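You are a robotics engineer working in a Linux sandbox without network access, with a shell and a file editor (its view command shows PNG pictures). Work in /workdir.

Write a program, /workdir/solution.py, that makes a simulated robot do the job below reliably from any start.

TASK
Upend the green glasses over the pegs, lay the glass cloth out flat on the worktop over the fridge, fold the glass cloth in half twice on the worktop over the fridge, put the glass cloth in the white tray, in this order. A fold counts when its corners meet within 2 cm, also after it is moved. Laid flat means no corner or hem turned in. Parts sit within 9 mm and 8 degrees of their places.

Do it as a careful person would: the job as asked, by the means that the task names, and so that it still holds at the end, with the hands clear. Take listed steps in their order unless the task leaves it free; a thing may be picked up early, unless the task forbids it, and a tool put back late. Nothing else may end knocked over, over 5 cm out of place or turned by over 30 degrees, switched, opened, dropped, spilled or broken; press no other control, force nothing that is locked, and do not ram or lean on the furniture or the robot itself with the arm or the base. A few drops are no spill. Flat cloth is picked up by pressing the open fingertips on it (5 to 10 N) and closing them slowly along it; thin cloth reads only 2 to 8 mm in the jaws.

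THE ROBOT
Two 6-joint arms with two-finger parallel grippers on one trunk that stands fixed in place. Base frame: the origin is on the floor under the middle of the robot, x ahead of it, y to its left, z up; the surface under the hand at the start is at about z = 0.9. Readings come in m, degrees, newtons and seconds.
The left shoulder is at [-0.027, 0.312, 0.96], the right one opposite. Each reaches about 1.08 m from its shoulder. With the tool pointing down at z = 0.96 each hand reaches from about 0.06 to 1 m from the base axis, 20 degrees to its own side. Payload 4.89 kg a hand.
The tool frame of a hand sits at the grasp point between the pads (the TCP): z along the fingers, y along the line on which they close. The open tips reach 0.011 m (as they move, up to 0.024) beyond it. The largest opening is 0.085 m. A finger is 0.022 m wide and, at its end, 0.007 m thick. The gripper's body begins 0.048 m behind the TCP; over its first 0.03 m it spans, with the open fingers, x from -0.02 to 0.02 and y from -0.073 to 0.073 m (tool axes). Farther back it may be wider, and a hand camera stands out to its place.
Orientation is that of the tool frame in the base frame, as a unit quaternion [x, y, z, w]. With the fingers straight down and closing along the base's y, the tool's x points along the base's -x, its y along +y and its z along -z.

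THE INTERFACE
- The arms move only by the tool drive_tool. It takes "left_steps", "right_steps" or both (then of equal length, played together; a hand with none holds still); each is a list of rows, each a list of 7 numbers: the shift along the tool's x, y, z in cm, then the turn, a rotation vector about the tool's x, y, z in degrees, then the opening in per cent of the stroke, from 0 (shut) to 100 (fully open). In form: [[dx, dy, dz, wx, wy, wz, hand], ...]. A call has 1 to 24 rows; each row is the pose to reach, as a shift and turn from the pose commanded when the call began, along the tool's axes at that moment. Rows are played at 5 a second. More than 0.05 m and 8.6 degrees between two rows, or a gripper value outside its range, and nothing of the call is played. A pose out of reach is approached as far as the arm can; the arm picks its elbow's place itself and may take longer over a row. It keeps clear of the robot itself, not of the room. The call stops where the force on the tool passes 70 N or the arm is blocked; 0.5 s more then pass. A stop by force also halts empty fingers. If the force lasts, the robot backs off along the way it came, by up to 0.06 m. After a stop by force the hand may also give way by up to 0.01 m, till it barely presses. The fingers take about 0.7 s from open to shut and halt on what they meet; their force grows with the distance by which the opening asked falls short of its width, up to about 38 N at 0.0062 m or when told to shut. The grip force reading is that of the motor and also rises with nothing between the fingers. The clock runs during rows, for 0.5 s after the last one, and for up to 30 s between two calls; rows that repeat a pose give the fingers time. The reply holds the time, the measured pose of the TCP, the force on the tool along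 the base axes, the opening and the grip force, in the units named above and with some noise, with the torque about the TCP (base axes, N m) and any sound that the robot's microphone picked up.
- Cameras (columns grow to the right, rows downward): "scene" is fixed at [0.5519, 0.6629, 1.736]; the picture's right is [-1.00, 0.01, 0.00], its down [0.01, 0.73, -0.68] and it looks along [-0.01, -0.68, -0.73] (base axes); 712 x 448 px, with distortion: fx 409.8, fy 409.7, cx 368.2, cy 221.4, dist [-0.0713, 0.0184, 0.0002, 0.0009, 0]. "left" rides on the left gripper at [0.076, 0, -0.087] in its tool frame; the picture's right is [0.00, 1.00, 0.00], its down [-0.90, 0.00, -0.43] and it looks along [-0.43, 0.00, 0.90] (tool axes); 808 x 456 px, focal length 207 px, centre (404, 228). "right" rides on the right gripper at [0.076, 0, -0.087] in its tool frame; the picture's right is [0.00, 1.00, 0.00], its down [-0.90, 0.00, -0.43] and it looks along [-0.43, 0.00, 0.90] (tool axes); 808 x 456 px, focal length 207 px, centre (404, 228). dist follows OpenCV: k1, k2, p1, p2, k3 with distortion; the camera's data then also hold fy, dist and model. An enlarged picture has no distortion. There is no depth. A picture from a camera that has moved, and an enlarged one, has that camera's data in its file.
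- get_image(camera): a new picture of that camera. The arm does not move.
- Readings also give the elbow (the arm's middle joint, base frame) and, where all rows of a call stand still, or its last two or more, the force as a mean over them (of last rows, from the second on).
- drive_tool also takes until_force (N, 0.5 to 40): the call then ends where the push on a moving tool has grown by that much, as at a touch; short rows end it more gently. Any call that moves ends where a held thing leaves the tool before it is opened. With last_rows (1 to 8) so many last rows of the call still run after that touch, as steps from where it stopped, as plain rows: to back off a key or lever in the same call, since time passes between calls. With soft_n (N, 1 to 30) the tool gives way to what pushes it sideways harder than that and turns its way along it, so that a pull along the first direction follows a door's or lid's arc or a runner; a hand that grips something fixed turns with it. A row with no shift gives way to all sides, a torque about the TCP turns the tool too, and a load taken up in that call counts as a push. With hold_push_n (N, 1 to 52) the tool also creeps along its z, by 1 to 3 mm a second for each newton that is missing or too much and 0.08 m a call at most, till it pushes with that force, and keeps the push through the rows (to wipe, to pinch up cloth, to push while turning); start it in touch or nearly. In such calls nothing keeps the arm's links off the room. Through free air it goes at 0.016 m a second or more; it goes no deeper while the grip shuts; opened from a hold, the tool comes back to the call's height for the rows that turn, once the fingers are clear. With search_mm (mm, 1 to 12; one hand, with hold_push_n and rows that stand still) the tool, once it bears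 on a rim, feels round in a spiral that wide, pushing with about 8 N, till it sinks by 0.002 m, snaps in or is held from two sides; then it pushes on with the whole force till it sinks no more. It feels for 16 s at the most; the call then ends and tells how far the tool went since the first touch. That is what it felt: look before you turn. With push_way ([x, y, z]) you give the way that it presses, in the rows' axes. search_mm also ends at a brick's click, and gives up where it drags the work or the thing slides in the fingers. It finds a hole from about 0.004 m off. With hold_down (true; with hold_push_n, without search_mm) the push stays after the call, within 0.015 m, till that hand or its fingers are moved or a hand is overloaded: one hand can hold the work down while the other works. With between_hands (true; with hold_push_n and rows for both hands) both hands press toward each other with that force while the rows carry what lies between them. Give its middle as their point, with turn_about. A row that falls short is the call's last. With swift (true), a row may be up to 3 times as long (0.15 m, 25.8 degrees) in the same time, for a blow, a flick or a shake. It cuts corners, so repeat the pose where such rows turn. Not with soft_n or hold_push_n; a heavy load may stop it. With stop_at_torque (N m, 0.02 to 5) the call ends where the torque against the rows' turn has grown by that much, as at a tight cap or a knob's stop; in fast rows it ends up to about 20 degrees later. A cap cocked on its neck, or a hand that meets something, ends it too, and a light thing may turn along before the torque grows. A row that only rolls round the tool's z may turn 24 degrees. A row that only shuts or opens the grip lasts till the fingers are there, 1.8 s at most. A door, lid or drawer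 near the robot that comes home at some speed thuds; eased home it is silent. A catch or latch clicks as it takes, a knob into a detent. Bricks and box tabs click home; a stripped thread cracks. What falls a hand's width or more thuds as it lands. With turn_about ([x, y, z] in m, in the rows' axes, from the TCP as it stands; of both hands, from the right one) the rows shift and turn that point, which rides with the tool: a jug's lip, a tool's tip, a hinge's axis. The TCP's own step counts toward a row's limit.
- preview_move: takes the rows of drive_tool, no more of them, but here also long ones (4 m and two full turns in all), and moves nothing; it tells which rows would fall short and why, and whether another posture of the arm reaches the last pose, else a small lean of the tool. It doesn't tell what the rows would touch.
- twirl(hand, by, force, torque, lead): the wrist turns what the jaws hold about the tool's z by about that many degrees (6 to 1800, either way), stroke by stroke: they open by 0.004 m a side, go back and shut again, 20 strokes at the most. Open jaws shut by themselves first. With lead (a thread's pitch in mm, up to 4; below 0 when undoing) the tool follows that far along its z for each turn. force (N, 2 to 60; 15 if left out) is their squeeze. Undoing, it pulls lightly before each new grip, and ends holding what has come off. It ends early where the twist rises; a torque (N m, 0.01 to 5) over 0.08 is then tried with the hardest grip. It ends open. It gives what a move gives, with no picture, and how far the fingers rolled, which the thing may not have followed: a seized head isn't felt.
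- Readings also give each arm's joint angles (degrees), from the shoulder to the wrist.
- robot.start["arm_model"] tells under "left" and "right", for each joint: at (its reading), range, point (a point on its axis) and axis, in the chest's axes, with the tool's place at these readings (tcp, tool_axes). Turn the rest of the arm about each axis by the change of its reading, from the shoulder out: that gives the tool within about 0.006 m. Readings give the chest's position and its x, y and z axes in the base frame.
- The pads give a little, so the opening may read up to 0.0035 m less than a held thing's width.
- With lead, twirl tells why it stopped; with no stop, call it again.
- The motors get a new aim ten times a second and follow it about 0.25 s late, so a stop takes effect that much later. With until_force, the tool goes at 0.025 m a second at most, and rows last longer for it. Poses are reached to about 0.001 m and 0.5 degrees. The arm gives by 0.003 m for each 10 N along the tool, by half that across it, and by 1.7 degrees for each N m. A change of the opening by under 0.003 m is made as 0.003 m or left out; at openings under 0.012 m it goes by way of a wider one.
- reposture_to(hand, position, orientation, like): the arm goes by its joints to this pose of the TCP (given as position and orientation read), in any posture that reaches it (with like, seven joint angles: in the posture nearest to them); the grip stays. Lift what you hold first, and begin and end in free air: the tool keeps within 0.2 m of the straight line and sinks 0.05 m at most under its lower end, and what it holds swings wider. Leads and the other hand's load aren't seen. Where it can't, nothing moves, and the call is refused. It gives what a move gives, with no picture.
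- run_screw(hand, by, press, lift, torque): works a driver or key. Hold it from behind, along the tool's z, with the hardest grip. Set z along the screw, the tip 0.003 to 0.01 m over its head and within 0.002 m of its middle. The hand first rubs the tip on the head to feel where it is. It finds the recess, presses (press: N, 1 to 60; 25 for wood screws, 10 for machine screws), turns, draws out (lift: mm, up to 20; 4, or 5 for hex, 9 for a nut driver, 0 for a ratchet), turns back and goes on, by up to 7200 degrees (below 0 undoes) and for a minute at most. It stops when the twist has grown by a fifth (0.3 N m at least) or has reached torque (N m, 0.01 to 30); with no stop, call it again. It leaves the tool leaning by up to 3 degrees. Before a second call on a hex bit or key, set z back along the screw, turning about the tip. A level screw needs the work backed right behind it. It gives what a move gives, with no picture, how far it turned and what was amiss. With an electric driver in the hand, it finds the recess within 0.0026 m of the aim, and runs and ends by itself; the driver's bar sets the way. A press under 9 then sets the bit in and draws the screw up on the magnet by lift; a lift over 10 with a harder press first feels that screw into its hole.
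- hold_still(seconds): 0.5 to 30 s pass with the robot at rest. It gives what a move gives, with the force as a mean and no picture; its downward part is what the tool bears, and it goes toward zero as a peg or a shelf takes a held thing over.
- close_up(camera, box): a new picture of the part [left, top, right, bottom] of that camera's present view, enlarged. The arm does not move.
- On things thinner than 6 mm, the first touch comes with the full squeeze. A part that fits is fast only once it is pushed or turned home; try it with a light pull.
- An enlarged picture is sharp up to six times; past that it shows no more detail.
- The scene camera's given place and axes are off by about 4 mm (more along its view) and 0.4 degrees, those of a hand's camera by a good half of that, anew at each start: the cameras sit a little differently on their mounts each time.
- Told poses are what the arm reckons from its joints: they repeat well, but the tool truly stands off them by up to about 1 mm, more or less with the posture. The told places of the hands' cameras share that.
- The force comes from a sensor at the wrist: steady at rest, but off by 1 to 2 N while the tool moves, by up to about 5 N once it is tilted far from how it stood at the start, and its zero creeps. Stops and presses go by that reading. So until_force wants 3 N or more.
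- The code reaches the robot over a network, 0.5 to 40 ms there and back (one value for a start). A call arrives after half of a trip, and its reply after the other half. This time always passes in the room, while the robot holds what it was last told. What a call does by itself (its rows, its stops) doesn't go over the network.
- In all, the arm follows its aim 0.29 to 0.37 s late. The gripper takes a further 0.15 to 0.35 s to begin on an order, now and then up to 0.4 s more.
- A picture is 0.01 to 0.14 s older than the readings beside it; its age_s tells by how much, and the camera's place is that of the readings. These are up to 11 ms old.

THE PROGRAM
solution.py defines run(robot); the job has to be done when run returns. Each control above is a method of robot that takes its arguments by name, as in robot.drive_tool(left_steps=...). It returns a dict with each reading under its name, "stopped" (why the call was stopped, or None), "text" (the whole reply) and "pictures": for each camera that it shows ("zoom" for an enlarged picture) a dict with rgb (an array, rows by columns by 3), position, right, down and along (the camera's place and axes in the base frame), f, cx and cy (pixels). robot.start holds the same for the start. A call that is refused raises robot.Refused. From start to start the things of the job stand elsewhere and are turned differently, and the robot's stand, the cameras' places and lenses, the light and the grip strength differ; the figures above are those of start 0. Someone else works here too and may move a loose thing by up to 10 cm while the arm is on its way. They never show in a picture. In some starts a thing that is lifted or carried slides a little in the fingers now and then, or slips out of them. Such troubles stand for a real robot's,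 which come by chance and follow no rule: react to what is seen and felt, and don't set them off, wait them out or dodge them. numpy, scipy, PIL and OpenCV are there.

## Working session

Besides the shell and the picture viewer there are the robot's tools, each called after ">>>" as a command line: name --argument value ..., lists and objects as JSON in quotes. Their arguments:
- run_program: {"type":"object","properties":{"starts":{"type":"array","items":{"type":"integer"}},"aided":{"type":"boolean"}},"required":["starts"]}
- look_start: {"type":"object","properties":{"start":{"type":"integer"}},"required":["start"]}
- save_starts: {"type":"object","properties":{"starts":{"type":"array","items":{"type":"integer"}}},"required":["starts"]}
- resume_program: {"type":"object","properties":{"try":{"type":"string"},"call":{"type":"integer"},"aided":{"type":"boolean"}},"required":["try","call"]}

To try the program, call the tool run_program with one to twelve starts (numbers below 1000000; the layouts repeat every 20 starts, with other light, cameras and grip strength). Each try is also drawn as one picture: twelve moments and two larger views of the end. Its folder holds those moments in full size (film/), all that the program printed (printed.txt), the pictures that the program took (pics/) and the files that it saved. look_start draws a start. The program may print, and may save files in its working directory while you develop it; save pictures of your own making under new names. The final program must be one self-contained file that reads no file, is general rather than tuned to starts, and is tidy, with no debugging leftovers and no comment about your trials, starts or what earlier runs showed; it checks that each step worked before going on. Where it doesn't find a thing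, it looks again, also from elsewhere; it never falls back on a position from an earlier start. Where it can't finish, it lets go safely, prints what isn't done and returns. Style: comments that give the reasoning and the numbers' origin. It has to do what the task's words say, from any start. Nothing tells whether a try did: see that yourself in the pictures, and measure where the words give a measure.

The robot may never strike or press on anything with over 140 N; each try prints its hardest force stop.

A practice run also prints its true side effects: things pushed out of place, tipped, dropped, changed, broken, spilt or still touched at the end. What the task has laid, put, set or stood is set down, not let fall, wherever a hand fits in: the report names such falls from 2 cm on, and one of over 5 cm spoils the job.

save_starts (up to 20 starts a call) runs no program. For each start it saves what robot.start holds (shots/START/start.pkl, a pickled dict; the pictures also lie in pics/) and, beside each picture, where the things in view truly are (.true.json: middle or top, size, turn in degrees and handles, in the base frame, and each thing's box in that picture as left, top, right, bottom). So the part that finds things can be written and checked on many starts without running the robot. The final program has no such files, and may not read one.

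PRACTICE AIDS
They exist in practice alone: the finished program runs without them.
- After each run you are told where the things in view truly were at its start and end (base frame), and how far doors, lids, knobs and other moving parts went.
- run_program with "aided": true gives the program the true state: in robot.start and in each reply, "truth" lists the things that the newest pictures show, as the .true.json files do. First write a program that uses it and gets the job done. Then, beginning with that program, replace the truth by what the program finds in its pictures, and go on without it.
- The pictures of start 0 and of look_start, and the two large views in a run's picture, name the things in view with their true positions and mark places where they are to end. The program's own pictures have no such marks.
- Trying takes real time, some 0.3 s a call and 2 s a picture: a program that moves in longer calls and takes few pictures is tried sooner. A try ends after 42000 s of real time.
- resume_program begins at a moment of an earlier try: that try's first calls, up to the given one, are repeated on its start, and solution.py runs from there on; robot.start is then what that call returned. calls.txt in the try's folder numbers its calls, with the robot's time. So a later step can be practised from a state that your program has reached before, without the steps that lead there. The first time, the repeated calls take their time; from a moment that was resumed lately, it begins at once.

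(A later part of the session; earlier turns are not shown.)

```bash
cd /workdir && cat src/e_cloth.py | sed -n 420,460p; cat src/c_sight.py
```

```text
        """Carry the packet by its open edge, so that its corners stay together, and lay it in from the wall's side.

        The wall is 0.12 m from the tray's middle, so both hands lean away from it.
        """
        body, tray = self.body, self.tray
        yaws, line = self.take_end(sheet.ends[0], sheet.ends[3], 0.026, 180), 180 + sheet.yaw
        hem = Hem({side: body.fingertips(side)[:2] for side in SIDES},
                  {side: yaws[side] - line for side in SIDES}, {"left": LEFT_LEAN, "right": 0.0})
        along, across = heading(tray.yaw), heading(tray.yaw + 90)

        def hands(middle, height, left_lean, right_lean):
            axes = {"left": spin(np.cross(heading(-80), Z), left_lean) @ down(-60),
                    "right": spin(np.cross(heading(-125), Z), right_lean) @ down(60)}
            return {side: fingertips_at(at(middle, TABLE + height) - sign * hem.half * along, axes[side])
                    for side, sign in zip(SIDES, (1, -1))}

        def over(aside, *rest):
            return hands(at(tray.middle, 0) + aside * across, *rest)

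        self.carry([hem.poses(hem.middle, 0.04, hem.line), hem.poses(hem.middle - (0, 0.08), 0.2, hem.line)])
        dev(body, "hanging")  # dev
        self.carry([over(0.28, 0.21, 30, 20), over(-0.082, 0.21, 55, 55)])
        dev(body, "over")  # dev
        self.carry([over(-0.082, 0.16, 55, 55), over(0.02, 0.06, 35, 42), over(0.062, 0.018, 28, 35)], 0.02)
        dev(body, "laid")  # dev
        body.jaws(left=0.024, right=0.024)
        body.go(step=0.02, **{side: body.aim[side].back(0.1) for side in SIDES})
        body.go(left=[body.aim["left"].shifted([0, 0.2, 0.1]), Pose([0.45, 0.15, 1.2], down())])
        body.go(right=[Pose([0.55, -0.3, 1.2], down(60)), Pose([0.5, -0.4, 1.2], down())])
        body.look("right", [204, 20, 604, 245])  # dev
        dev(body, "end")  # dev


class Map:
    """A level patch of the room as a raster: rows run along x, columns along y."""

    def __init__(self, xs, ys, cell=0.001):
        self.origin, self.cell = np.array([xs[0], ys[0]], float), cell
        self.xy = np.stack(np.meshgrid(np.arange(*xs, cell), np.arange(*ys, cell), indexing="ij"), -1)

    @classmethod
    def around(cls, xy, half, cell=0.001):
        return cls((xy[0] - half, xy[0] + half), (xy[1] - half, xy[1] + half), cell)

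    def places(self, cells):
        return self.origin + self.cell * np.asarray(cells, float)

    def disc(self, radius):
        size = 2 * round(radius / self.cell) + 1
        return cv2.getStructuringElement(cv2.MORPH_ELLIPSE, (size, size))


SAMPLES = Map((FRONT_EDGE + 0.02, 0.98), (-0.56, 0.38), 0.005).xy


def against_wood(picture):
    """How much yellower and how much redder than the bare worktop each pixel is, whatever the light's colour."""
    yellow, red = [picture.sample(tone, SAMPLES, TABLE) for tone in picture.tones[1:]]
    # The wood is the reddest large surface; the cloth may cover more than half of what is seen.
    wood = red >= np.nanpercentile(red, 65) if np.isfinite(red).any() else np.ones(red.shape, bool)
    return picture.tones[1] - np.median(yellow[wood]), picture.tones[2] - np.median(red[wood])


def paleness(picture):
    """0 on the wood and about 1 on the cloth and the tray, which are 0.25 less yellow."""
    return against_wood(picture)[0] / -0.25


def clothness(picture):
    """Paleness without the lamps' sheen, which adds white to the wood's yellow where the cloth covers it up."""
    pale, light = paleness(picture), np.exp(2.2 * picture.tones[0])
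    seen = picture.sample(pale, SAMPLES, TABLE)
    white = np.median(seen[seen > 0.75]) if (seen > 0.75).any() else 1.0
    yellow = (light * (1 - np.exp(2.2 * 0.25 * (pale - white)))).astype(np.float32)
    # The sheen is up to 0.1 rad across; round it the wood shows how much yellow the light gives there.
    window = np.ones((int(0.2 * picture.K[0, 0]) | 1,) * 2, np.uint8)
    wood = np.maximum(cv2.dilate(cv2.GaussianBlur(yellow, (0, 0), 3), window), 0.3 * light)
    return np.where(yellow > 0.55 * wood, 0, pale)


def greenness(picture):
    """0 on the wood, the cloth and the wall; 1 where green glass adds 0.2 of yellow over red."""
    yellow, red = against_wood(picture)
    return (yellow - red) / 0.2


class Box:
    """Where a box-shaped thing stands. `size` is its length, its width and the levels of its top and its widest part's foot."""

    def __init__(self, size, x, y, yaw):
        self.size, self.middle, self.yaw = size, np.array([x, y], float), yaw
        self.axes = np.array([heading(yaw)[:2], heading(yaw + 90)[:2]])

    def covers(self, xy, margin):
        return (np.abs((xy - self.middle) @ self.axes.T) < np.array(self.size[:2]) / 2 + margin).all(-1)

    def peg(self, index):
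        return self.middle + PEG_STEPS[index] * self.axes[0]

    def contrast(self, views):
        """The mean step across its outline in the views (picture, image that is 1 on the thing), side by side."""
        steps = []
        for axis, sign in itertools.product((0, 1), (1, -1)):
            out, half = sign * self.axes[axis], self.size[axis] / 2
            edge = self.middle + half * out + np.linspace(-0.42, 0.42, 24)[:, None] * self.size[1 - axis] * self.axes[1 - axis]
            probes = edge + np.array([-0.005, -0.003, -0.001, 0.001, 0.003, 0.005])[:, None, None] * out
            for picture, image in views:
                faces_camera = (picture.p[:2] - self.middle) @ out > half
                seen = picture.sample(image, probes, self.size[3 if faces_camera else 2])
                steps.append(np.nan_to_num(seen[:3].mean(0) - seen[3:].mean(0)).mean())
        return float(np.mean(steps))


def find_box(views, size, area, yaws, known):
    """The box whose outline stands out best. One that is `known` stays unless another place fits clearly better."""
    with np.errstate(invalid="ignore"):
        layers = np.array([picture.sample(image, area.xy, size[2]) for picture, image in views])
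        plan = np.nan_to_num(np.nansum(layers - 0.5, 0) / np.isfinite(layers).sum(0)).astype(np.float32)
    patch, options = Map.around((0, 0), 0.2, area.cell).xy + area.cell / 2, []
    for yaw in yaws:
        inner, outline, outer = [Box(size, 0, 0, yaw).covers(patch, margin) for margin in (-0.016, 0, 0.016)]
        fit = cv2.filter2D(plan, -1, (2.0 * outline - inner - outer).astype(np.float32), borderType=cv2.BORDER_CONSTANT)
        options.append((fit.max(), *area.places(np.unravel_index(fit.argmax(), fit.shape)), yaw))
    start = np.array(max(options)[1:])
    best = optimize.minimize(lambda place: -Box(size, *place).contrast(views), start, method="Nelder-Mead",
                             options={"initial_simplex": start + np.eye(4, 3) * (0.004, 0.004, 1.5), "maxfev": 120})
    found = Box(size, *best.x)
    if known is not None and (-best.fun < max(0.2, 2 * known.contrast(views)) or norm(found.middle - known.middle) < 0.012):
        return known
    return found if -best.fun > 0.2 else None


def find_board(pictures, known=None):
    """The peg board is 0.09 yellower than the worktop; what lies behind glass tells nothing."""
    views = []
    for picture in pictures:
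        yellow, red = against_wood(picture)
        views.append((picture, np.where(red < -0.1, np.nan, np.clip(yellow / 0.09, 0, 1))))
    return find_box(views, BOARD, Map((0.55, 1.06), (-0.6, 0.15), 0.004), range(-130, -49, 4), known)


def find_tray(pictures, known=None):
    views = [(picture, np.clip(paleness(picture), 0, 1)) for picture in pictures]
    return find_box(views, TRAY, Map((FRONT_EDGE, 0.85), (SIDE_WALL, -0.15), 0.004), range(-32, 33, 4), known)


def rims(picture, area):
    """How well a glass's rim fits at each place: a thin dark ring, 0.14 m over the worktop."""
    dark = np.minimum(cv2.morphologyEx(picture.tones[0], cv2.MORPH_BLACKHAT, np.ones((7, 7), np.uint8)) / 0.12, 1)
    dark = np.nan_to_num(picture.sample(dark, area.xy, TABLE + GLASS_HEIGHT))
    # The camera's place is only known to a few millimetres, which makes the ring up to 1 mm larger or smaller.
    on = [ring_mean(dark, radius - 0.0007, radius + 0.0007) for radius in RIM_RADIUS + np.arange(-0.0015, 0.0016, 0.0005)]
    return np.max(on, 0) - (ring_mean(dark, 0.016, 0.0195) + ring_mean(dark, 0.027, 0.03)) / 2


def ring_mean(plan, inner, outer):
    """The mean over a ring round each place of a millimetre raster."""
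    radius = np.hypot(*np.mgrid[-30:31, -30:31]) / 1000
    ring = ((radius >= inner) & (radius < outer)).astype(np.float32)
    return cv2.filter2D(plan, -1, ring / ring.sum(), borderType=cv2.BORDER_CONSTANT)


def find_glasses(pictures, board):
    """Where glasses stand off the board: rims with green inside."""
    area, found = Map((0.4, 0.9), (SIDE_WALL, 0.15)), []
    for picture in pictures:
        fit = rims(picture, area)
        green = np.nan_to_num(picture.sample(np.clip(greenness(picture), 0, 2), area.xy, TABLE + GLASS_HEIGHT))
        for cell in np.argwhere((fit > 0.5) & (ring_mean(green, 0, RIM_RADIUS) > 0.4) & (fit == ndimage.maximum_filter(fit, 31))):
            if not board.covers(area.places(cell), 0.012):
                found.append((fit[tuple(cell)], area.places(cell)))
    glasses = []
    for fit, xy in sorted(found, key=lambda item: -item[0]):
        if all(norm(xy - other) > 2 * GLASS_RADIUS - 0.004 for other in glasses):
            glasses.append(xy)
    return glasses


def seen_bare(pictures, peg):
    """Whether the pictures show this peg, and none of them shows green glass over it."""
    greens = [picture.sample(greenness(picture), peg + 0.01 * RING[None], level)
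              for picture in pictures for level in (BOARD_TOP + 0.03, PEG_TOP - 0.01)]
    return sum(np.isfinite(green).all() for green in greens) >= 2 and not any((green > 1).mean() > 0.3 for green in greens)


def find_rim(picture, xy):
    """The middle of a rim within 12 mm of this place, or None."""
    area = Map.around(xy, 0.045)
    fit = np.where(np.linalg.norm(area.xy - xy, axis=-1) < 0.012, rims(picture, area), 0)
    return area.places(np.unravel_index(fit.argmax(), fit.shape)) if fit.max() > 0.38 else None


def outline_of(mask, area):
    """The outline of a mask's largest patch, anticlockwise from above, in metres."""
    contours = cv2.findContours(mask.astype(np.uint8), cv2.RETR_EXTERNAL, cv2.CHAIN_APPROX_NONE)[0]
    if not contours:
        return None
    points = area.places(max(contours, key=cv2.contourArea)[:, 0, ::-1])
    return points if cv2.contourArea(points.astype(np.float32), True) > 0 else points[::-1]


def line_through(points):
    along_x, along_y, x, y = cv2.fitLine(points.astype(np.float32), cv2.DIST_L1, 0, 1e-4, 1e-3).ravel()
    return np.array([x, y], float), np.array([along_x, along_y], float)


def cross(a, b):
    return a[..., 0] * b[..., 1] - a[..., 1] * b[..., 0]


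class Corner:
    """A corner's tip and the heading into it; its first edge lies clockwise of the second, by `angle`.

    `free` is how far both edges run straight, which tells how much of it lies open.
    """

    def __init__(self, tip_xy, inward, angle=90.0, long_first=None, free=0.0):
        self.p, self.heading, self.angle = np.array(tip_xy[:2], float), inward, angle
        self.long_first, self.free, self.inward = long_first, free, heading(inward)[:2]

    def edge(self, first):
        return self.heading + (-0.5 if first else 0.5) * self.angle

    def moved(self, tip_xy):
        return Corner(tip_xy, self.heading, self.angle, self.long_first, self.free)


def true_corner(outline, index, pictures):
    """The cloth's own corner at this point of its outline, or None where folds make the bend.

    The red lines are 40 mm apart. One runs along each long edge, and the first cross line lies 20 mm
    from the short edge: so the lines tell an own corner, and which of its edges is the long one.
    """
    point, reach = outline[index], np.arange(7, 36)
    lines = [line_through(outline[(index + s * reach) % len(outline)]) for s in (1, -1)]
    u, v = [way * np.sign(way @ (on - point)) for on, way in lines]
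    angle = math.degrees(math.atan2(cross(u, v), u @ v))
    if not 62 < angle < 118:
        return None
    meet = lines[0][0] + u * cross(lines[1][0] - lines[0][0], v) / cross(u, v)
    if norm(meet - point) > 0.011:
        return None
    steps = np.arange(0.006, 0.05, 0.001)
    patch = meet + steps[:, None, None] * u + steps[None, :, None] * v
    for picture in sorted(pictures, key=lambda picture: norm(picture.p[:2] - point)):
        red = picture.sample(picture.tones[2], patch, TABLE + 0.002)
        if np.isnan(red).any():
            continue
        # Along each edge: how much redder it gets about 20 mm from the corner than about 40 mm from it.
        first, second = [np.mean(band[np.abs(steps - 0.02) < 0.007].max(0) - band[np.abs(steps - 0.04) < 0.007].max(0))
                         for band in (red[:, steps < 0.034], red.T[:, steps < 0.034])]
        if first * second < 0 and min(abs(first), abs(second)) > 0.045:
            edges = [outline[(index + s * np.arange(7, 90)) % len(outline)] - meet for s in (1, -1)]
            free = min((edge @ way)[np.cumsum(np.abs(cross(edge, way)) > 0.007) == 0].max(initial=0)
                       for edge, way in zip(edges, (u, v)))
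            return Corner((meet + point) / 2, bearing(u + v), angle, bool(first > 0), free)
    return None


class Sheet:
    """The cloth as it lies: its outline, the box round it, and those of its own corners that lie open."""

    def __init__(self, outline, pictures):
        self.outline, self.pictures = outline, pictures
        self.area = cv2.contourArea(outline.astype(np.float32))
        middle, _, angle = cv2.minAreaRect(outline.astype(np.float32))
        self.middle, self.yaw = np.array(middle, float), (angle + 45) % 90 - 45
        # Anticlockwise: near left, near right, far right, far left.
        self.ends = [Corner(outline[np.argmin(outline @ heading(inward)[:2])], inward)
                     for inward in self.yaw - 45 + 90 * np.arange(4)]
        self.sides = np.array([norm(self.ends[(i + 1) % 4].p - self.ends[i].p) for i in range(4)])
        ahead, behind = np.roll(outline, -18, 0) - outline, np.roll(outline, 18, 0) - outline
        bend = np.arctan2(cross(ahead, behind), (ahead * behind).sum(1)) % (2 * math.pi)
        sharp = np.flatnonzero((bend < math.radians(130)) & (bend == ndimage.minimum_filter1d(bend, 41, mode="wrap")))
        self.corners = []
        for corner in filter(None, (true_corner(outline, i, pictures) for i in sharp)):
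            if all(norm(corner.p - known.p) > 0.02 for known in self.corners):
                self.corners.append(corner)

    def is_flat(self):
        """All four corners lie open, and no hem is turned in: the outline keeps to their straight joins."""
        corners = np.array([end.p for end in self.ends])
        dents = [cv2.pointPolygonTest(corners.astype(np.float32), tuple(map(float, p)), True) for p in self.outline[::5]]
        print("   dent", round(1000 * max(dents)), round(1000 * min(dents)))  # dev
        return (len(self.corners) == 4 and self.area > 0.925 * CLOTH_LENGTH * CLOTH_WIDTH and max(dents) < 0.02
                and (corners > (0.325, -0.235)).all() and (corners < (0.815, 0.355)).all())


def pale_outline(pictures, area, without):
    """The largest pale patch in the first picture; the others fill its blind spots and rule out the lamp's glare."""
    views = [picture.sample(clothness(picture), area.xy, TABLE + 0.002) for picture in pictures]
    pale, possible = views[0], ~without & (area.xy[..., 0] > FRONT_EDGE + 0.005)
    for view in views[1:]:
        possible &= cv2.dilate((~(view < 0.55)).astype(np.uint8), area.disc(0.004)) > 0
        pale = np.where(np.isnan(pale), view, pale)
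    mask = cv2.morphologyEx(((pale > 0.55) & possible).astype(np.uint8), cv2.MORPH_CLOSE, area.disc(0.002))
    outline = outline_of(cv2.morphologyEx(mask, cv2.MORPH_OPEN, area.disc(0.002)), area)
    return outline if outline is not None and len(outline) > 100 else None
```

```bash
cd /workdir && cat src/b_room.py src/d_glass.py exp/dev.py exp/e28.py exp/e29.py m.sh; cat /tmp/new_look.txt
```

```text
# The fixed kitchen, measured in the hand cameras' pictures.
TABLE = 0.9
FRONT_EDGE, BACK_WALL, SIDE_WALL = 0.30, 1.08, -0.60

# The things' sizes, measured the same way.
GLASS_RADIUS, RIM_RADIUS, GLASS_HEIGHT = 0.024, 0.0232, 0.14
BOARD_TOP, PEG_TOP, TRAY_TOP = TABLE + 0.016, TABLE + 0.095, TABLE + 0.03
BOARD, TRAY = (0.36, 0.08, BOARD_TOP, TABLE), (0.265, 0.2, TRAY_TOP, TABLE + 0.007)
PEG_STEPS = 0.07 * np.arange(-2, 3)

# 17 mm below a glass's end the pads lie on it in full and the links above them still clear it.
GRIP_DEPTH = 0.017
# At this height a held glass clears the glasses on the pegs by 2 cm.
CARRY = BOARD_TOP + 2 * GLASS_HEIGHT - GRIP_DEPTH + 0.02
HUB = np.array([0.55, -0.15, CARRY])
TAKE_OPENING, LEAVE_OPENING = 0.074, 0.06


def wall_gap(balls):
    """For each way, the least gap between its balls and the two walls."""
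    middles, radii = balls
    return (np.minimum(middles[..., 1] - SIDE_WALL, BACK_WALL - middles[..., 0]) - radii).min(-1)


def post_gap(balls, xy, top, radius=GLASS_RADIUS):
    """For each way, the least gap between its balls and an upright cylinder on the worktop."""
    middles, radii = balls
    aside = np.maximum(np.linalg.norm(middles[..., :2] - xy[:2], axis=-1) - radius, 0)
    return (np.hypot(aside, np.maximum(middles[..., 2] - top, 0)) - radii).min(-1)


LEANS = 0, 15, 25, 35, 43, 50


class Approaches:
    """All the ways in which the right hand can come down on the top end of an upright glass."""

    def __init__(self, arm, hub_joints, xy, top, opening, leans):
        self.angles = np.array([(yaw, lean) for lean in leans for yaw in range(-150, 151, 10)], float)
        hubs = stack([Pose(HUB, down(0, lean)) for _, lean in self.angles])
        over = stack([Pose(at(xy, CARRY), down(*angles)) for angles in self.angles])
        on = over.shifted((top - GRIP_DEPTH - CARRY) * Z)
        sound, q, swept = arm.trace([hubs, over, on], hub_joints, opening, steps=3)
        self.balls = arm.balls(q, opening)
        self.room = np.where(sound, wall_gap(swept), -1.0)
        self.gaps = {}

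    def best(self, posts):
        """(merit, gap, yaw, lean) of the best way among the posts (x, y, top)."""
        for post in posts:
            if post not in self.gaps:
                self.gaps[post] = post_gap(self.balls, np.array(post), post[2])
        gap = np.min([self.room] + [self.gaps[post] for post in posts], axis=0)
        # A gap of 3 cm is ample; among ample ways the least twisted one wins.
        merit = -np.exp(-np.clip(gap, -0.1, 0.03) / 0.008) - np.abs(self.angles) @ [2e-4, 4e-4]
        i = int(np.argmax(merit))
        return merit[i], gap[i], *self.angles[i]


def plan_order(takes, puts, standing, pegs, others):
    """Which glass to take next and which peg to put it on, so that all later steps keep room too.

    takes and puts hold the Approaches for the posts in standing and pegs; others are there throughout.
    """
    @functools.cache
    def search(glasses, free):
        if not glasses or not free:
            return 0.0, None
        filled = [pegs[j] for j in range(len(pegs)) if j not in free] + others
        options = []
        for i in glasses:
            posts = [standing[k] for k in glasses - {i}] + filled
            take = takes[i].best(posts)[0]
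            options += [(take + puts[j].best(posts)[0] + search(glasses - {i}, free - {j})[0], (i, j)) for j in free]
        return max(options)

    return search(frozenset(range(len(standing))), frozenset(range(len(pegs))))[1]




# One hand cannot upend a glass between its neighbours and the wall. So the right hand lifts it by its
# top, the left one takes its middle here and rolls it over, and the right one takes it back by its foot.
# At this height the turning glass and both hands pass over any glass that still stands.
MEETING = Pose([0.55, -0.02, 1.125], down(-70, 52))
UPWARD = -MEETING.R[:, 0]
MEETING_AXES = np.array([MEETING.R[:, 1], np.cross(UPWARD, MEETING.R[:, 1]), UPWARD]).T
# From these two places the right hand's camera sees every rim from nearly above, and the whole board.
GLASS_LOOKOUTS = Pose([0.63, -0.19, 1.23], down()), Pose([0.73, -0.41, 1.21], down())
# 10 mm under the glass's width gives the full squeeze, and little to undo if nothing is there.
GRIP_OPENING = 0.038


def meeting(lean, off=0.0):
    """The right hand at the upper end of the glass whose middle is at the meeting place, or `off` it."""
    return Pose(MEETING.p + UPWARD * (GLASS_HEIGHT / 2 - GRIP_DEPTH + off), MEETING_AXES @ down(0, lean))


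def rolled(degrees):
    return Pose(MEETING.p, MEETING.R @ spin(Z, -degrees))


class GlassWork:
    """Upends the glasses over the pegs."""

    def __init__(self, body):
        self.body, self.board, self.lean = body, None, 0.0
        self.filled, self.standing, self.missed = [], [], []
        self.hub_joints = body.arms["right"].solve(stack([Pose(HUB, down())]), body.joints("right")[None])[0][0]

    @functools.cache
    def approaches(self, post, opening, leans=LEANS):
        return Approaches(self.body.arms["right"], self.hub_joints, post, post[2], opening, leans)

    @staticmethod
    def post(xy, level):
        """A glass as (x, y, top), rounded to 4 mm so that the ways worked out for it serve again after the next look."""
        return (*np.round(xy / 0.004) * 0.004, level + GLASS_HEIGHT)

    def upended(self):
        return [self.post(self.board.peg(j), BOARD_TOP) for j in self.filled]

    def holds(self, side):
        return GRIP_OPENING + 0.003 < self.body.width(side) < 2 * GLASS_RADIUS + 0.006

    def check_hold(self, side):
        if not self.holds(side):
            raise Trouble("the %s hand holds no glass" % side)

    def grip(self, side):
        self.body.jaws(4, **{side: GRIP_OPENING})
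        self.check_hold(side)

    def survey(self):
        """Find the board and the upright glasses, and see that those put on the pegs are there."""
        body, pictures = self.body, []
        body.opening["right"] = 0.0
        for lookout in sorted(GLASS_LOOKOUTS, key=lambda lookout: norm(lookout.p - body.aim["right"].p)):
            body.go(right=lookout)
            pictures.append(body.look("right", [144, 0, 664, 294]))
            dev_glass(body, "survey")  # dev
        self.board = find_board(pictures, self.board)
        if self.board is None:
            raise Trouble("the peg board is not in sight")
        self.standing = find_glasses(pictures, self.board)
        self.filled = [j for j in self.filled if not seen_bare(pictures, self.board.peg(j))]
        print("   seen", mm(self.board.middle), round(self.board.yaw, 1), *map(mm, self.standing), self.filled)  # dev

    def take(self, xy, yaw):
        """Lift a glass by its top, looking twice on the way down in case it has been moved."""
        body, R = self.body, down(yaw, self.lean)
        body.opening["right"] = TAKE_OPENING
        for height in (CARRY, TABLE + GLASS_HEIGHT + 0.05):
            body.go(right=Pose(at(xy, height), R))
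            seen = find_rim(body.look("right"), xy)
            dev_glass(body, "hover")  # dev
            # If two surveys in a row find it at the same place, it is the near look that errs.
            if seen is None and all(norm(xy - place) > 0.006 for place in self.missed):
                self.missed.append(xy)
                raise Trouble("the glass is no longer where it stood")
            # From low down a leaning hand sees the rim too flatly to place it better.
            xy = seen if height == CARRY and seen is not None else xy
        on = Pose(at(xy, TABLE + GLASS_HEIGHT - GRIP_DEPTH), R)
        if body.play(body.tracks({"right": [on]}, 0.01), until_force=6):
            raise Trouble("the fingers met something above the glass")
        self.grip("right")
        body.go(right=[on.shifted(0.02 * Z), Pose(at(xy, CARRY), R), Pose(HUB, down(0, self.lean))])
        self.check_hold("right")

    def turn_over(self, new_lean):
        body, lean = self.body, self.lean
        body.go(right=[meeting(lean, 0.03), meeting(lean)])
        body.go(step=0.025, left=MEETING)
        self.grip("left")
        body.jaws(right=TAKE_OPENING)
        body.go(right=[meeting(lean, 0.09), meeting(new_lean, 0.09)])
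        body.go(turn=15, left=[rolled(90), rolled(180)])
        self.check_hold("left")
        body.look("right"); dev_glass(body, "rolled")  # dev
        body.go(step=0.02, right=meeting(new_lean))
        self.grip("right")
        self.lean = new_lean
        body.jaws(left=TAKE_OPENING)
        body.go(left=rolled(180).back(0.12))
        body.go(turn=15, left=[rolled(90).back(0.12), MEETING.back(0.12)])
        body.go(right=meeting(new_lean, 0.03))

    def hover(self, xy, level):
        """Carry the held glass over a place, with the hand turned so that it will have room down there."""
        others = [self.post(place, TABLE) for place in self.standing] + self.upended()
        yaw = self.approaches(self.post(xy, level), LEAVE_OPENING, (self.lean,)).best(others)[2]
        self.body.go(right=Pose(at(xy, CARRY), down(yaw, self.lean)))
        self.check_hold("right")

    def set_down(self, level):
        """Lower the held glass till it touches; let go only if it then stands on this level."""
        body, over, seat = self.body, self.body.aim["right"], level + GLASS_HEIGHT - GRIP_DEPTH
        touched = body.play(body.tracks({"right": [Pose(at(over.p, seat - 0.03), over.R)]}, 0.005), until_force=5)
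        print("   seat", round(1000 * (body.pose("right").p[2] - seat)), body.force("right"), bool(touched))  # dev
        self.check_hold("right")
        # The glass may have slid up to 3 cm in the fingers; a touch above that is a peg's head.
        stands = bool(touched) and body.pose("right").p[2] < seat + 0.03
        if stands:
            body.jaws(right=LEAVE_OPENING)
        body.go(right=over)
        return stands

    def put(self, peg):
        """Set the glass over a peg, looking on the way in case the board has been moved."""
        body = self.body
        for _ in range(4):
            body.go(right=Pose(HUB, down(0, self.lean)))
            board, pictures = self.board, [body.look("right")]
            dev_glass(body, "hub")  # dev
            self.hover(board.peg(peg), BOARD_TOP)
            self.board = find_board(pictures + [body.look("right")], board)
            dev_glass(body, "over peg")  # dev
            if self.board is board and self.set_down(BOARD_TOP):
                self.filled.append(peg)
                return
        raise Trouble("the glass does not go over its peg")

    def recover(self, xy):
        """After a mishap: get both hands clear, and put a glass that is still held back on the worktop."""
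        body = self.body
        body.note(body.robot.hold_still(seconds=0.5))
        held = [side for side in SIDES if body.opening[side] == GRIP_OPENING and self.holds(side)]
        if "right" not in held:
            body.jaws(right=TAKE_OPENING)
            body.go(right=Pose(at(body.aim["right"].p, CARRY), body.aim["right"].R))
        if held == ["left"]:
            body.go(step=0.02, left=[Pose([0.55, 0.25, z], down(110)) for z in (1.1, TABLE + GLASS_RADIUS + 0.002)])
        body.jaws(left=TAKE_OPENING)
        if norm(body.aim["left"].p - MEETING.back(0.12).p) > 0.05:
            body.go(left=body.aim["left"].back(0.12))
        body.go(left=[rolled(90).back(0.12), MEETING.back(0.12)])
        if "right" in held:
            body.go(right=[Pose(at(body.aim["right"].p, CARRY), body.aim["right"].R), Pose(HUB, down(0, self.lean))])
            self.hover(xy, TABLE)
            if not self.set_down(TABLE):
                raise Trouble("the glass cannot be set down")

    def upend_one(self):
        free = [j for j in range(len(PEG_STEPS)) if j not in self.filled]
        glasses = [self.post(xy, TABLE) for xy in self.standing]
        pegs = [self.post(self.board.peg(j), BOARD_TOP) for j in free]
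        takes = [self.approaches(post, TAKE_OPENING) for post in glasses]
        puts = [self.approaches(post, LEAVE_OPENING) for post in pegs]
        i, j = plan_order(takes, puts, glasses, pegs, self.upended())
        others = glasses[:i] + glasses[i + 1:] + self.upended()
        (_, gap, yaw, lean), new_lean = takes[i].best(others), puts[j].best(others)[3]
        print("glass", mm(self.standing[i]), round(gap, 3), yaw, lean, "peg", free[j], np.array(puts[j].best(others)[1:]))  # dev
        xy, self.lean = self.standing.pop(i), lean
        try:
            self.take(xy, yaw)
            self.turn_over(new_lean)
            self.put(free[j])
        except Trouble as trouble:
            say("glass:", str(trouble)[:60])  # dev
            self.recover(xy)

    def upend_all(self):
        body = self.body
        body.opening["left"] = TAKE_OPENING
        body.go(left=[Pose([0.45, 0.2, 1.22], down(-30, 20)), MEETING.back(0.12)])
        for _ in range(14):
            self.survey()
            if not self.standing or len(self.filled) == len(PEG_STEPS):
                break
            self.upend_one()
        body.go(left=[Pose([0.45, 0.2, 1.22], down(-30, 20)), LOOKOUTS["left"]])


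import pickle
np.set_printoptions(precision=3, suppress=True, linewidth=200)
def mm(p): return '('+','.join(f'{v*1000:.0f}' for v in p)+')'
def things(r):
    T=r.get('truth',[]); return T['things'] if isinstance(T,dict) else T
def dev(b,n='',crops=()):
    for s in crops: b.look(s,[264,160,544,318])
    if 'truth' in b.last: b.note(b.robot.get_image(camera='scene'))
    t=[t for t in things(b.last) if t['name']=='glass cloth']
    print(f"{b.last['time']:.0f} {n}",*[f"{s[0].upper()}{mm(b.fingertips(s)-TABLE*Z)}w{b.width(s)*1000:.1f}" for s in SIDES],*(['T',t[0]['lies_open'],*[mm(np.array(c)-TABLE*Z) for c in t[0]['own_corners']],gaps(t[0]['own_corners'])] if t else []))
def gaps(C):
    C=np.array(C); d=lambda i,j: round(1000*norm(C[i]-C[j]))
    return f"G {d(0,1)} {d(3,2)} all {max(d(i,j) for i in range(4) for j in range(i))}" if max(d(0,1),d(3,2))<100 else ''
def peek(b,S,which=range(4)):
    for e in [S.ends[i] for i in which]:
        s='left' if e.p[1]>.04 else 'right'; u,v=S.pictures[SIDES.index(s)].pixels(at(e.p+.025*e.inward,TABLE))*500/808+SURVEY_BOXES[s][:2]
        u,v=np.clip(u,70,738),np.clip(v,40,416); b.look(s,[u-68,v-38,u+68,v+38])
def dev_sheet(b,S):
    print('   S',round(S.area/.44/.32,3),mm(S.sides),*[f"{mm(c.p)}{c.heading:.0f}{'L' if c.long_first else 'S'}{c.free*1000:.0f}" for c in S.corners]); dev(b,'survey')
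def resumed(robot):
    if 'arm_model' not in robot.start:
        s=pickle.load(open('/workdir/shots/0/start.pkl','rb'))
        robot.start={**s,**robot.hold_still(seconds=0.5)}
    b=Body(robot); b.note(robot.get_image(camera='scene')); return b
class FakeTray:
    middle=np.array([.454,-.483]); yaw=-1
    def covers(s,xy,m): return (np.abs(xy[...,0]-.454)<.1325+m)&(np.abs(xy[...,1]+.483)<.1+m)
POSTS0=[(.817,-.118,1.056),(.838,-.186,1.056),(.862,-.252,1.056)]
import json,builtins
LOG=open('log.txt','w'); _tr=open('truth.jsonl','w')
def print(*a): builtins.print(*a,file=LOG,flush=True)
def say(*a): builtins.print(*a,flush=True); print(*a)
def dev_glass(b,n):
    T=things(b.last); _tr.write(json.dumps(dict(n=n,t=b.last['time'],things=[t for t in T if 'juice' in t['name'] or 'peg' in t['name'] or t['name']=='white tray'],L=[b.pose('left').p.tolist(),b.pose('left').R.tolist(),b.width('left')],R=[b.pose('right').p.tolist(),b.pose('right').R.tolist(),b.width('right')]))+'\n'); _tr.flush()
    s='left' if n=='rolled' else 'right'; P=b.pose(s)
    G=sorted([t for t in T if 'juice' in t['name']],key=lambda t:norm(np.array(t['centre'])-P.p))
    print(f"{b.last['time']:.0f} {n} w {b.width('left')*1000:.0f} {b.width('right')*1000:.0f}",*([mm(P.R.T@(np.array(G[0]['centre'])-P.p)),'tilt',G[0]['tilt']] if G and n!='survey' else []))

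import os,re
def start_number(robot):
    m=re.search(r'start(\d+)',os.getcwd()+' '+os.path.realpath('log.txt'))
    if m: return int(m.group(1))
    b=[t for t in things(robot.start) if t['name']=='peg board'][0]['centre']
    B=[[t for c in ('scene','right') for t in json.load(open(f'/workdir/shots/{s}/pics/000_{c}.true.json'))['things'] if t['name']=='peg board'][0]['centre'] for s in range(20)]
    return int(np.linalg.norm(np.array(B)-b,axis=1).argmin())
import traceback
def run(robot):
    b=Body(robot); G=GlassWork(b); n=start_number(robot)
    VARIANT['fin']=[(0,.024,.064),(0,.018,.056),(0,.013,.048)][n%3]; VARIANT['release']=('pat','press')[n%2]; print('variant',n,VARIANT)
    tray=find_tray([Picture(robot.start['pictures']['right'])])
    try:
        G.upend_all(); say('filled',len(G.filled),len(G.standing))
        W=ClothWork(b,tray,G.upended())
        print('== flat'); S=W.lay_flat()
        print('== fold1'); W.fold_once(S); S=W.survey(); peek(b,S,(0,1))
        print('== fold2'); W.fold_again(S); S=W.survey(); peek(b,S,(0,3))
        print('== tray'); W.put_in_tray(S)
    except Exception as e:
        say('TROUBLE',repr(e)[:100],round(b.last['time'])); print(traceback.format_exc()[-900:]); print(b.last['text'][:300]); dev(b,'trouble')
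import traceback
def run(robot):
    b=resumed(robot); W=ClothWork(b,FakeTray(),POSTS0); VARIANT.update({'turn':0,'depth':.018,'pitch':30,'short':.022,'in':.012})
    try:
        S=W.survey(); print('== fold2'); W.fold_again(S); S=W.survey(); peek(b,S,(0,3))
    except Exception as e:
        say('TROUBLE',repr(e)[:100],round(b.last['time'])); print(traceback.format_exc()[-900:]); print(b.last['text'][:300]); dev(b,'trouble')
#!/bin/bash
cd /workdir; ./mk.sh exp/dev.py "$@"
        for hand_side in SIDES:
            hand, balls = self.pose(hand_side), hand_balls(min(STROKE, self.width(hand_side)))
            picture.hide(hand.p + balls[:, :3] @ hand.R.T, balls[:, 3] + 0.006)
        return picture
```

```bash
cd /workdir; cat t_l.py t_tab.py t_f.py t_v.py mont.py lg.sh show.sh; ls runs; nproc
```

```text
import re,sys,numpy as np
run=sys.argv[1]
for s in sys.argv[2:]:
    print('==',s,end=' ')
    L=open(f'/workdir/runs/0{run}_start{s}/log.txt').read().split('== flat',1)[-1].split('Traceback')[0].split('\n')
    for l in L:
        if ' survey ' in l and ' T ' in l:
            C=np.array([[float(v) for v in c.split(',')] for c in re.findall(r'\((-?\d+,-?\d+,-?\d+)\)',l.split(' T ')[1])])
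            o=l.split(' T ')[1].split()[0]
            if float(o)>.85: print(f"\n   [{o} "+' '.join(f'{np.linalg.norm(C[i]-C[(i+1)%4]):.0f}' for i in range(4))+f" z{C[:,2].max():.0f}]",end=' ')
            else: print(f'[{o}]',end=' ')
        elif ' pinched ' in l: print('P'+'/'.join(re.findall(r"w([\d.]+)",l)),end=' ')
        elif 'span' in l: print('sp'+l.split()[1],end=' ')
        elif ' laid ' in l: print('laid',end=' ')
        elif 'flat?' in l and 'True' in l: print('FLAT',end=' ')
        elif 'mishap' in l or 'TROUBLE' in l: print('!'+l.strip()[7:60],end=' ')
        elif l.startswith('=='): print(l[3:],end=' ')
    print()
import re,sys,numpy as np
def vec(s): return np.array([float(v) for v in s.split(',')])
def parse(l):
    H=[(vec(a),float(w)) for a,w in re.findall(r'[LR]\((-?\d+,-?\d+,-?\d+)\)w([\d.]+)',l)]
    C=np.array([vec(c) for c in re.findall(r'\((-?\d+,-?\d+,-?\d+)\)',l.split(' T ')[1])]); return H,C
def log(run,s): return open(f'/workdir/runs/{int(run):03d}_start{s}/log.txt').read().split('== flat',1)[-1].split('Traceback')[0]
if __name__=='__main__':
  for s in sys.argv[2:]:
    L=log(sys.argv[1],s).split('== fold1')[0].split('\n'); out=''; idx=None
    for l in L:
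        if ' T ' not in l: continue
        H,C=parse(l)
        if ' pinched ' in l:
            idx=[np.linalg.norm(C-h,axis=1).argmin() for h,w in H]; out='pinch '+' '.join(f"c{i}:w{w} tab{np.linalg.norm((C[i]-h)[:2]):.0f}" for (h,w),i in zip(H,idx))
        elif ' laid ' in l:
            P=[h for h,w in H]; out+=' laid '+' '.join(f"w{w} tab{np.linalg.norm((C[i]-h)[:2]):.0f}z{C[i][2]:.0f}" for (h,w),i in zip(H,idx)); out+=f' x{P[0][0]:.0f}'
        elif ' survey ' in l and 'laid' in out:
            print(s,out,'end',*[f"{np.linalg.norm((C[i]-h)[:2]):.0f}" for h,i in zip(P,idx)],l.split(' T ')[1].split()[0]); out=''
import sys; from t_tab import *
run=sys.argv[1]
for s in sys.argv[2:]:
    T=open(f'/workdir/runs/{int(run):03d}_start{s}/log.txt').read()
    if '== fold1' not in T: continue
    print('==',s,re.search(r"variant.*",T).group(0)[8:70])
    for l in T.split('== fold1')[1].split('== fold2')[0].split('Traceback')[0].split('\n'):
        if ' T ' not in l: continue
        n=l.split()[1]; H,C=parse(l); f=lambda v:'('+','.join(f'{x:.0f}' for x in v)+')'
        if n=='pinched': idx=[np.linalg.norm(C-h,axis=1).argmin() for h,w in H]; low=[i^1 for i in idx]; print('  pinched',*[f'w{w} {np.linalg.norm((C[i]-h)[:2]):.0f}z{C[i][2]:.0f}' for (h,w),i in zip(H,idx)],end='')
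        if n=='hang': print(' | hang',*[f(C[j]-h*(1,1,0)) for (h,w),j in zip(H,low)],end='')
        if n=='laid': print(' laid',*[f(C[j]) for j in low],end='')
        if n=='down': P=[h for h,w in H]; print()
        if n in('down','released','survey'): print('  ',n,'tip-fing',*[f((C[i]-h*(1,1,0))*(-1,sg,1)) for h,i,sg in zip(P,idx,(1,-1))],'top-low',*[f((C[i]-C[j])*(-1,sg,1)) for i,j,sg in zip(idx,low,(1,-1))],*(['low',*[f(C[j]) for j in low]] if n!='released' else []))
from tools import *
import re
def surveys(run,s):
    F=[f for f in sorted(glob.glob(f'runs/{run:03d}_start{s}/pics/*_zoom.png'),key=lambda f:int(f.split('/')[-1].split('_')[0]))]
    out=[]
    for a,b in zip(F,F[1:]):
        na,nb=[int(f.split('/')[-1].split('_')[0]) for f in (a,b)]
        if nb==na+1:
            pa,pb=load(a),load(b)
            if pa.p[1]>0.15 and pb.p[1]<0 and pa.K[0,0]<400 and pb.K[0,0]<400:
                for p,side in ((pa,0),(pb,1)):
                    R=down(); h=Pose(p.p-R@np.array([.076,0,-.087]),R); balls=hand_balls(0); p.hide(h.p+balls[:,:3]@h.R.T,balls[:,3]+.006)
                out.append((na,pa,pb))
    return out
def sheet(a,b,s):
    t=truth(s)['tray']; tray=Box(TRAY,*t['centre'][:2],0)
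    return Sheet(pale_outline([a,b],WORKTOP,tray.covers(WORKTOP.xy,.035)),[a,b])
def view(a,b,S=None,x=(.3,.84),y=(-.2,.39),k=1000,ym=.1):
    im=np.hstack([plan(b,*x,y[0],ym,k=k),plan(a,*x,ym,y[1],k=k)])
    if S:
        for c in S.corners: cv2.circle(im,(int((c.p[1]-y[0])*k),int((c.p[0]-x[0])*k)),10,(255,0,0),1)
    return im
if __name__=='__main__':
    rows=[]
    for s,i in ((1,2),(5,2),(13,2),(14,2),(5,4),(13,5)):
        n,a,b=surveys(37,s)[i]; S=sheet(a,b,s); print(s,n,round(S.area/.1408,3),len(S.corners),S.is_flat())
        im=view(a,b,S,x=(.3,.78)); cv2.putText(im,f's{s} #{n}',(4,14),0,.5,(0,255,255),1); rows.append(im)
    cv2.imwrite('v/a.png',np.vstack([np.hstack(rows[:3]),np.hstack(rows[3:])]))
import sys,cv2,numpy as np
# mont.py out cols scale files...
out,cols,scale=sys.argv[1],int(sys.argv[2]),float(sys.argv[3])
ims=[]
for f in sys.argv[4:]:
    im=cv2.imread(f)
    im=cv2.resize(im,None,fx=scale,fy=scale,interpolation=cv2.INTER_AREA if scale<1 else cv2.INTER_CUBIC)
    cv2.putText(im,f.split('/')[-1][:-4],(4,14),0,0.45,(0,255,255),1); ims.append(im)
h=max(i.shape[0] for i in ims); w=max(i.shape[1] for i in ims)
ims=[cv2.copyMakeBorder(i,0,h-i.shape[0],0,w-i.shape[1],0) for i in ims]
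while len(ims)%cols: ims.append(ims[0]*0)
cv2.imwrite(out,np.vstack([np.hstack(ims[i:i+cols]) for i in range(0,len(ims),cols)]))
#!/bin/bash
# lg.sh run start from-pattern maxlines [grep -v pattern]
cut -c1-190 /workdir/runs/0$1_start$2/log.txt | sed -n "/$3/,/TROUBLE/p" | grep -v "${5:-zzzz}" | sed 's/survey L([^)]*)w[0-9]* R([^)]*)w[0-9]* /s /' | head -${4:-40}
#!/bin/bash
# show.sh RUNDIR fields : log + montage of the chosen zoom pictures
cd /workdir; cut -c1-170 runs/$1/log.txt | sed 's/survey L([^)]*)w[0-9.]* R([^)]*)w[0-9.]* /s /' | grep -v "tip (\|^   S \|^==" | tail -${3:-7}
cd runs/$1/pics; python3 ../../../mont.py ../../../v/a.png 3 0.55 $(echo $(ls *_zoom.png) | cut -d' ' -f$2)
002_start14
003_start0
004_start0
005_start0
006_start0
007_start0
008_start0
009_start0
010_start0
011_start0
012_start0
013_start0
014_start0
015_start0
016_start0
017_start0
018_start0
019_start0
020_start0
021_start0
022_start0
023_start0
024_start0
025_start0
026_start0
027_start0
028_start0
029_start0
030_start0
031_start0
032_start0
033_start0
034_start1
034_start2
034_start3
034_start4
034_start5
034_start6
035_start1
035_start10
035_start11
035_start12
035_start2
035_start3
035_start4
035_start5
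035_start6
035_start7
035_start8
035_start9
036_start0
036_start1
036_start10
036_start11
036_start2
036_start3
036_start4
036_start5
036_start6
036_start7
036_start8
036_start9
037_start0
037_start1
037_start10
037_start13
037_start14
037_start15
037_start19
037_start2
037_start3
037_start4
037_start5
037_start8
038_start0
039_start0
039_start1
039_start10
039_start11
039_start2
039_start3
039_start4
039_start5
039_start6
039_start7
039_start8
039_start9
040_start2
041_start2
2
```

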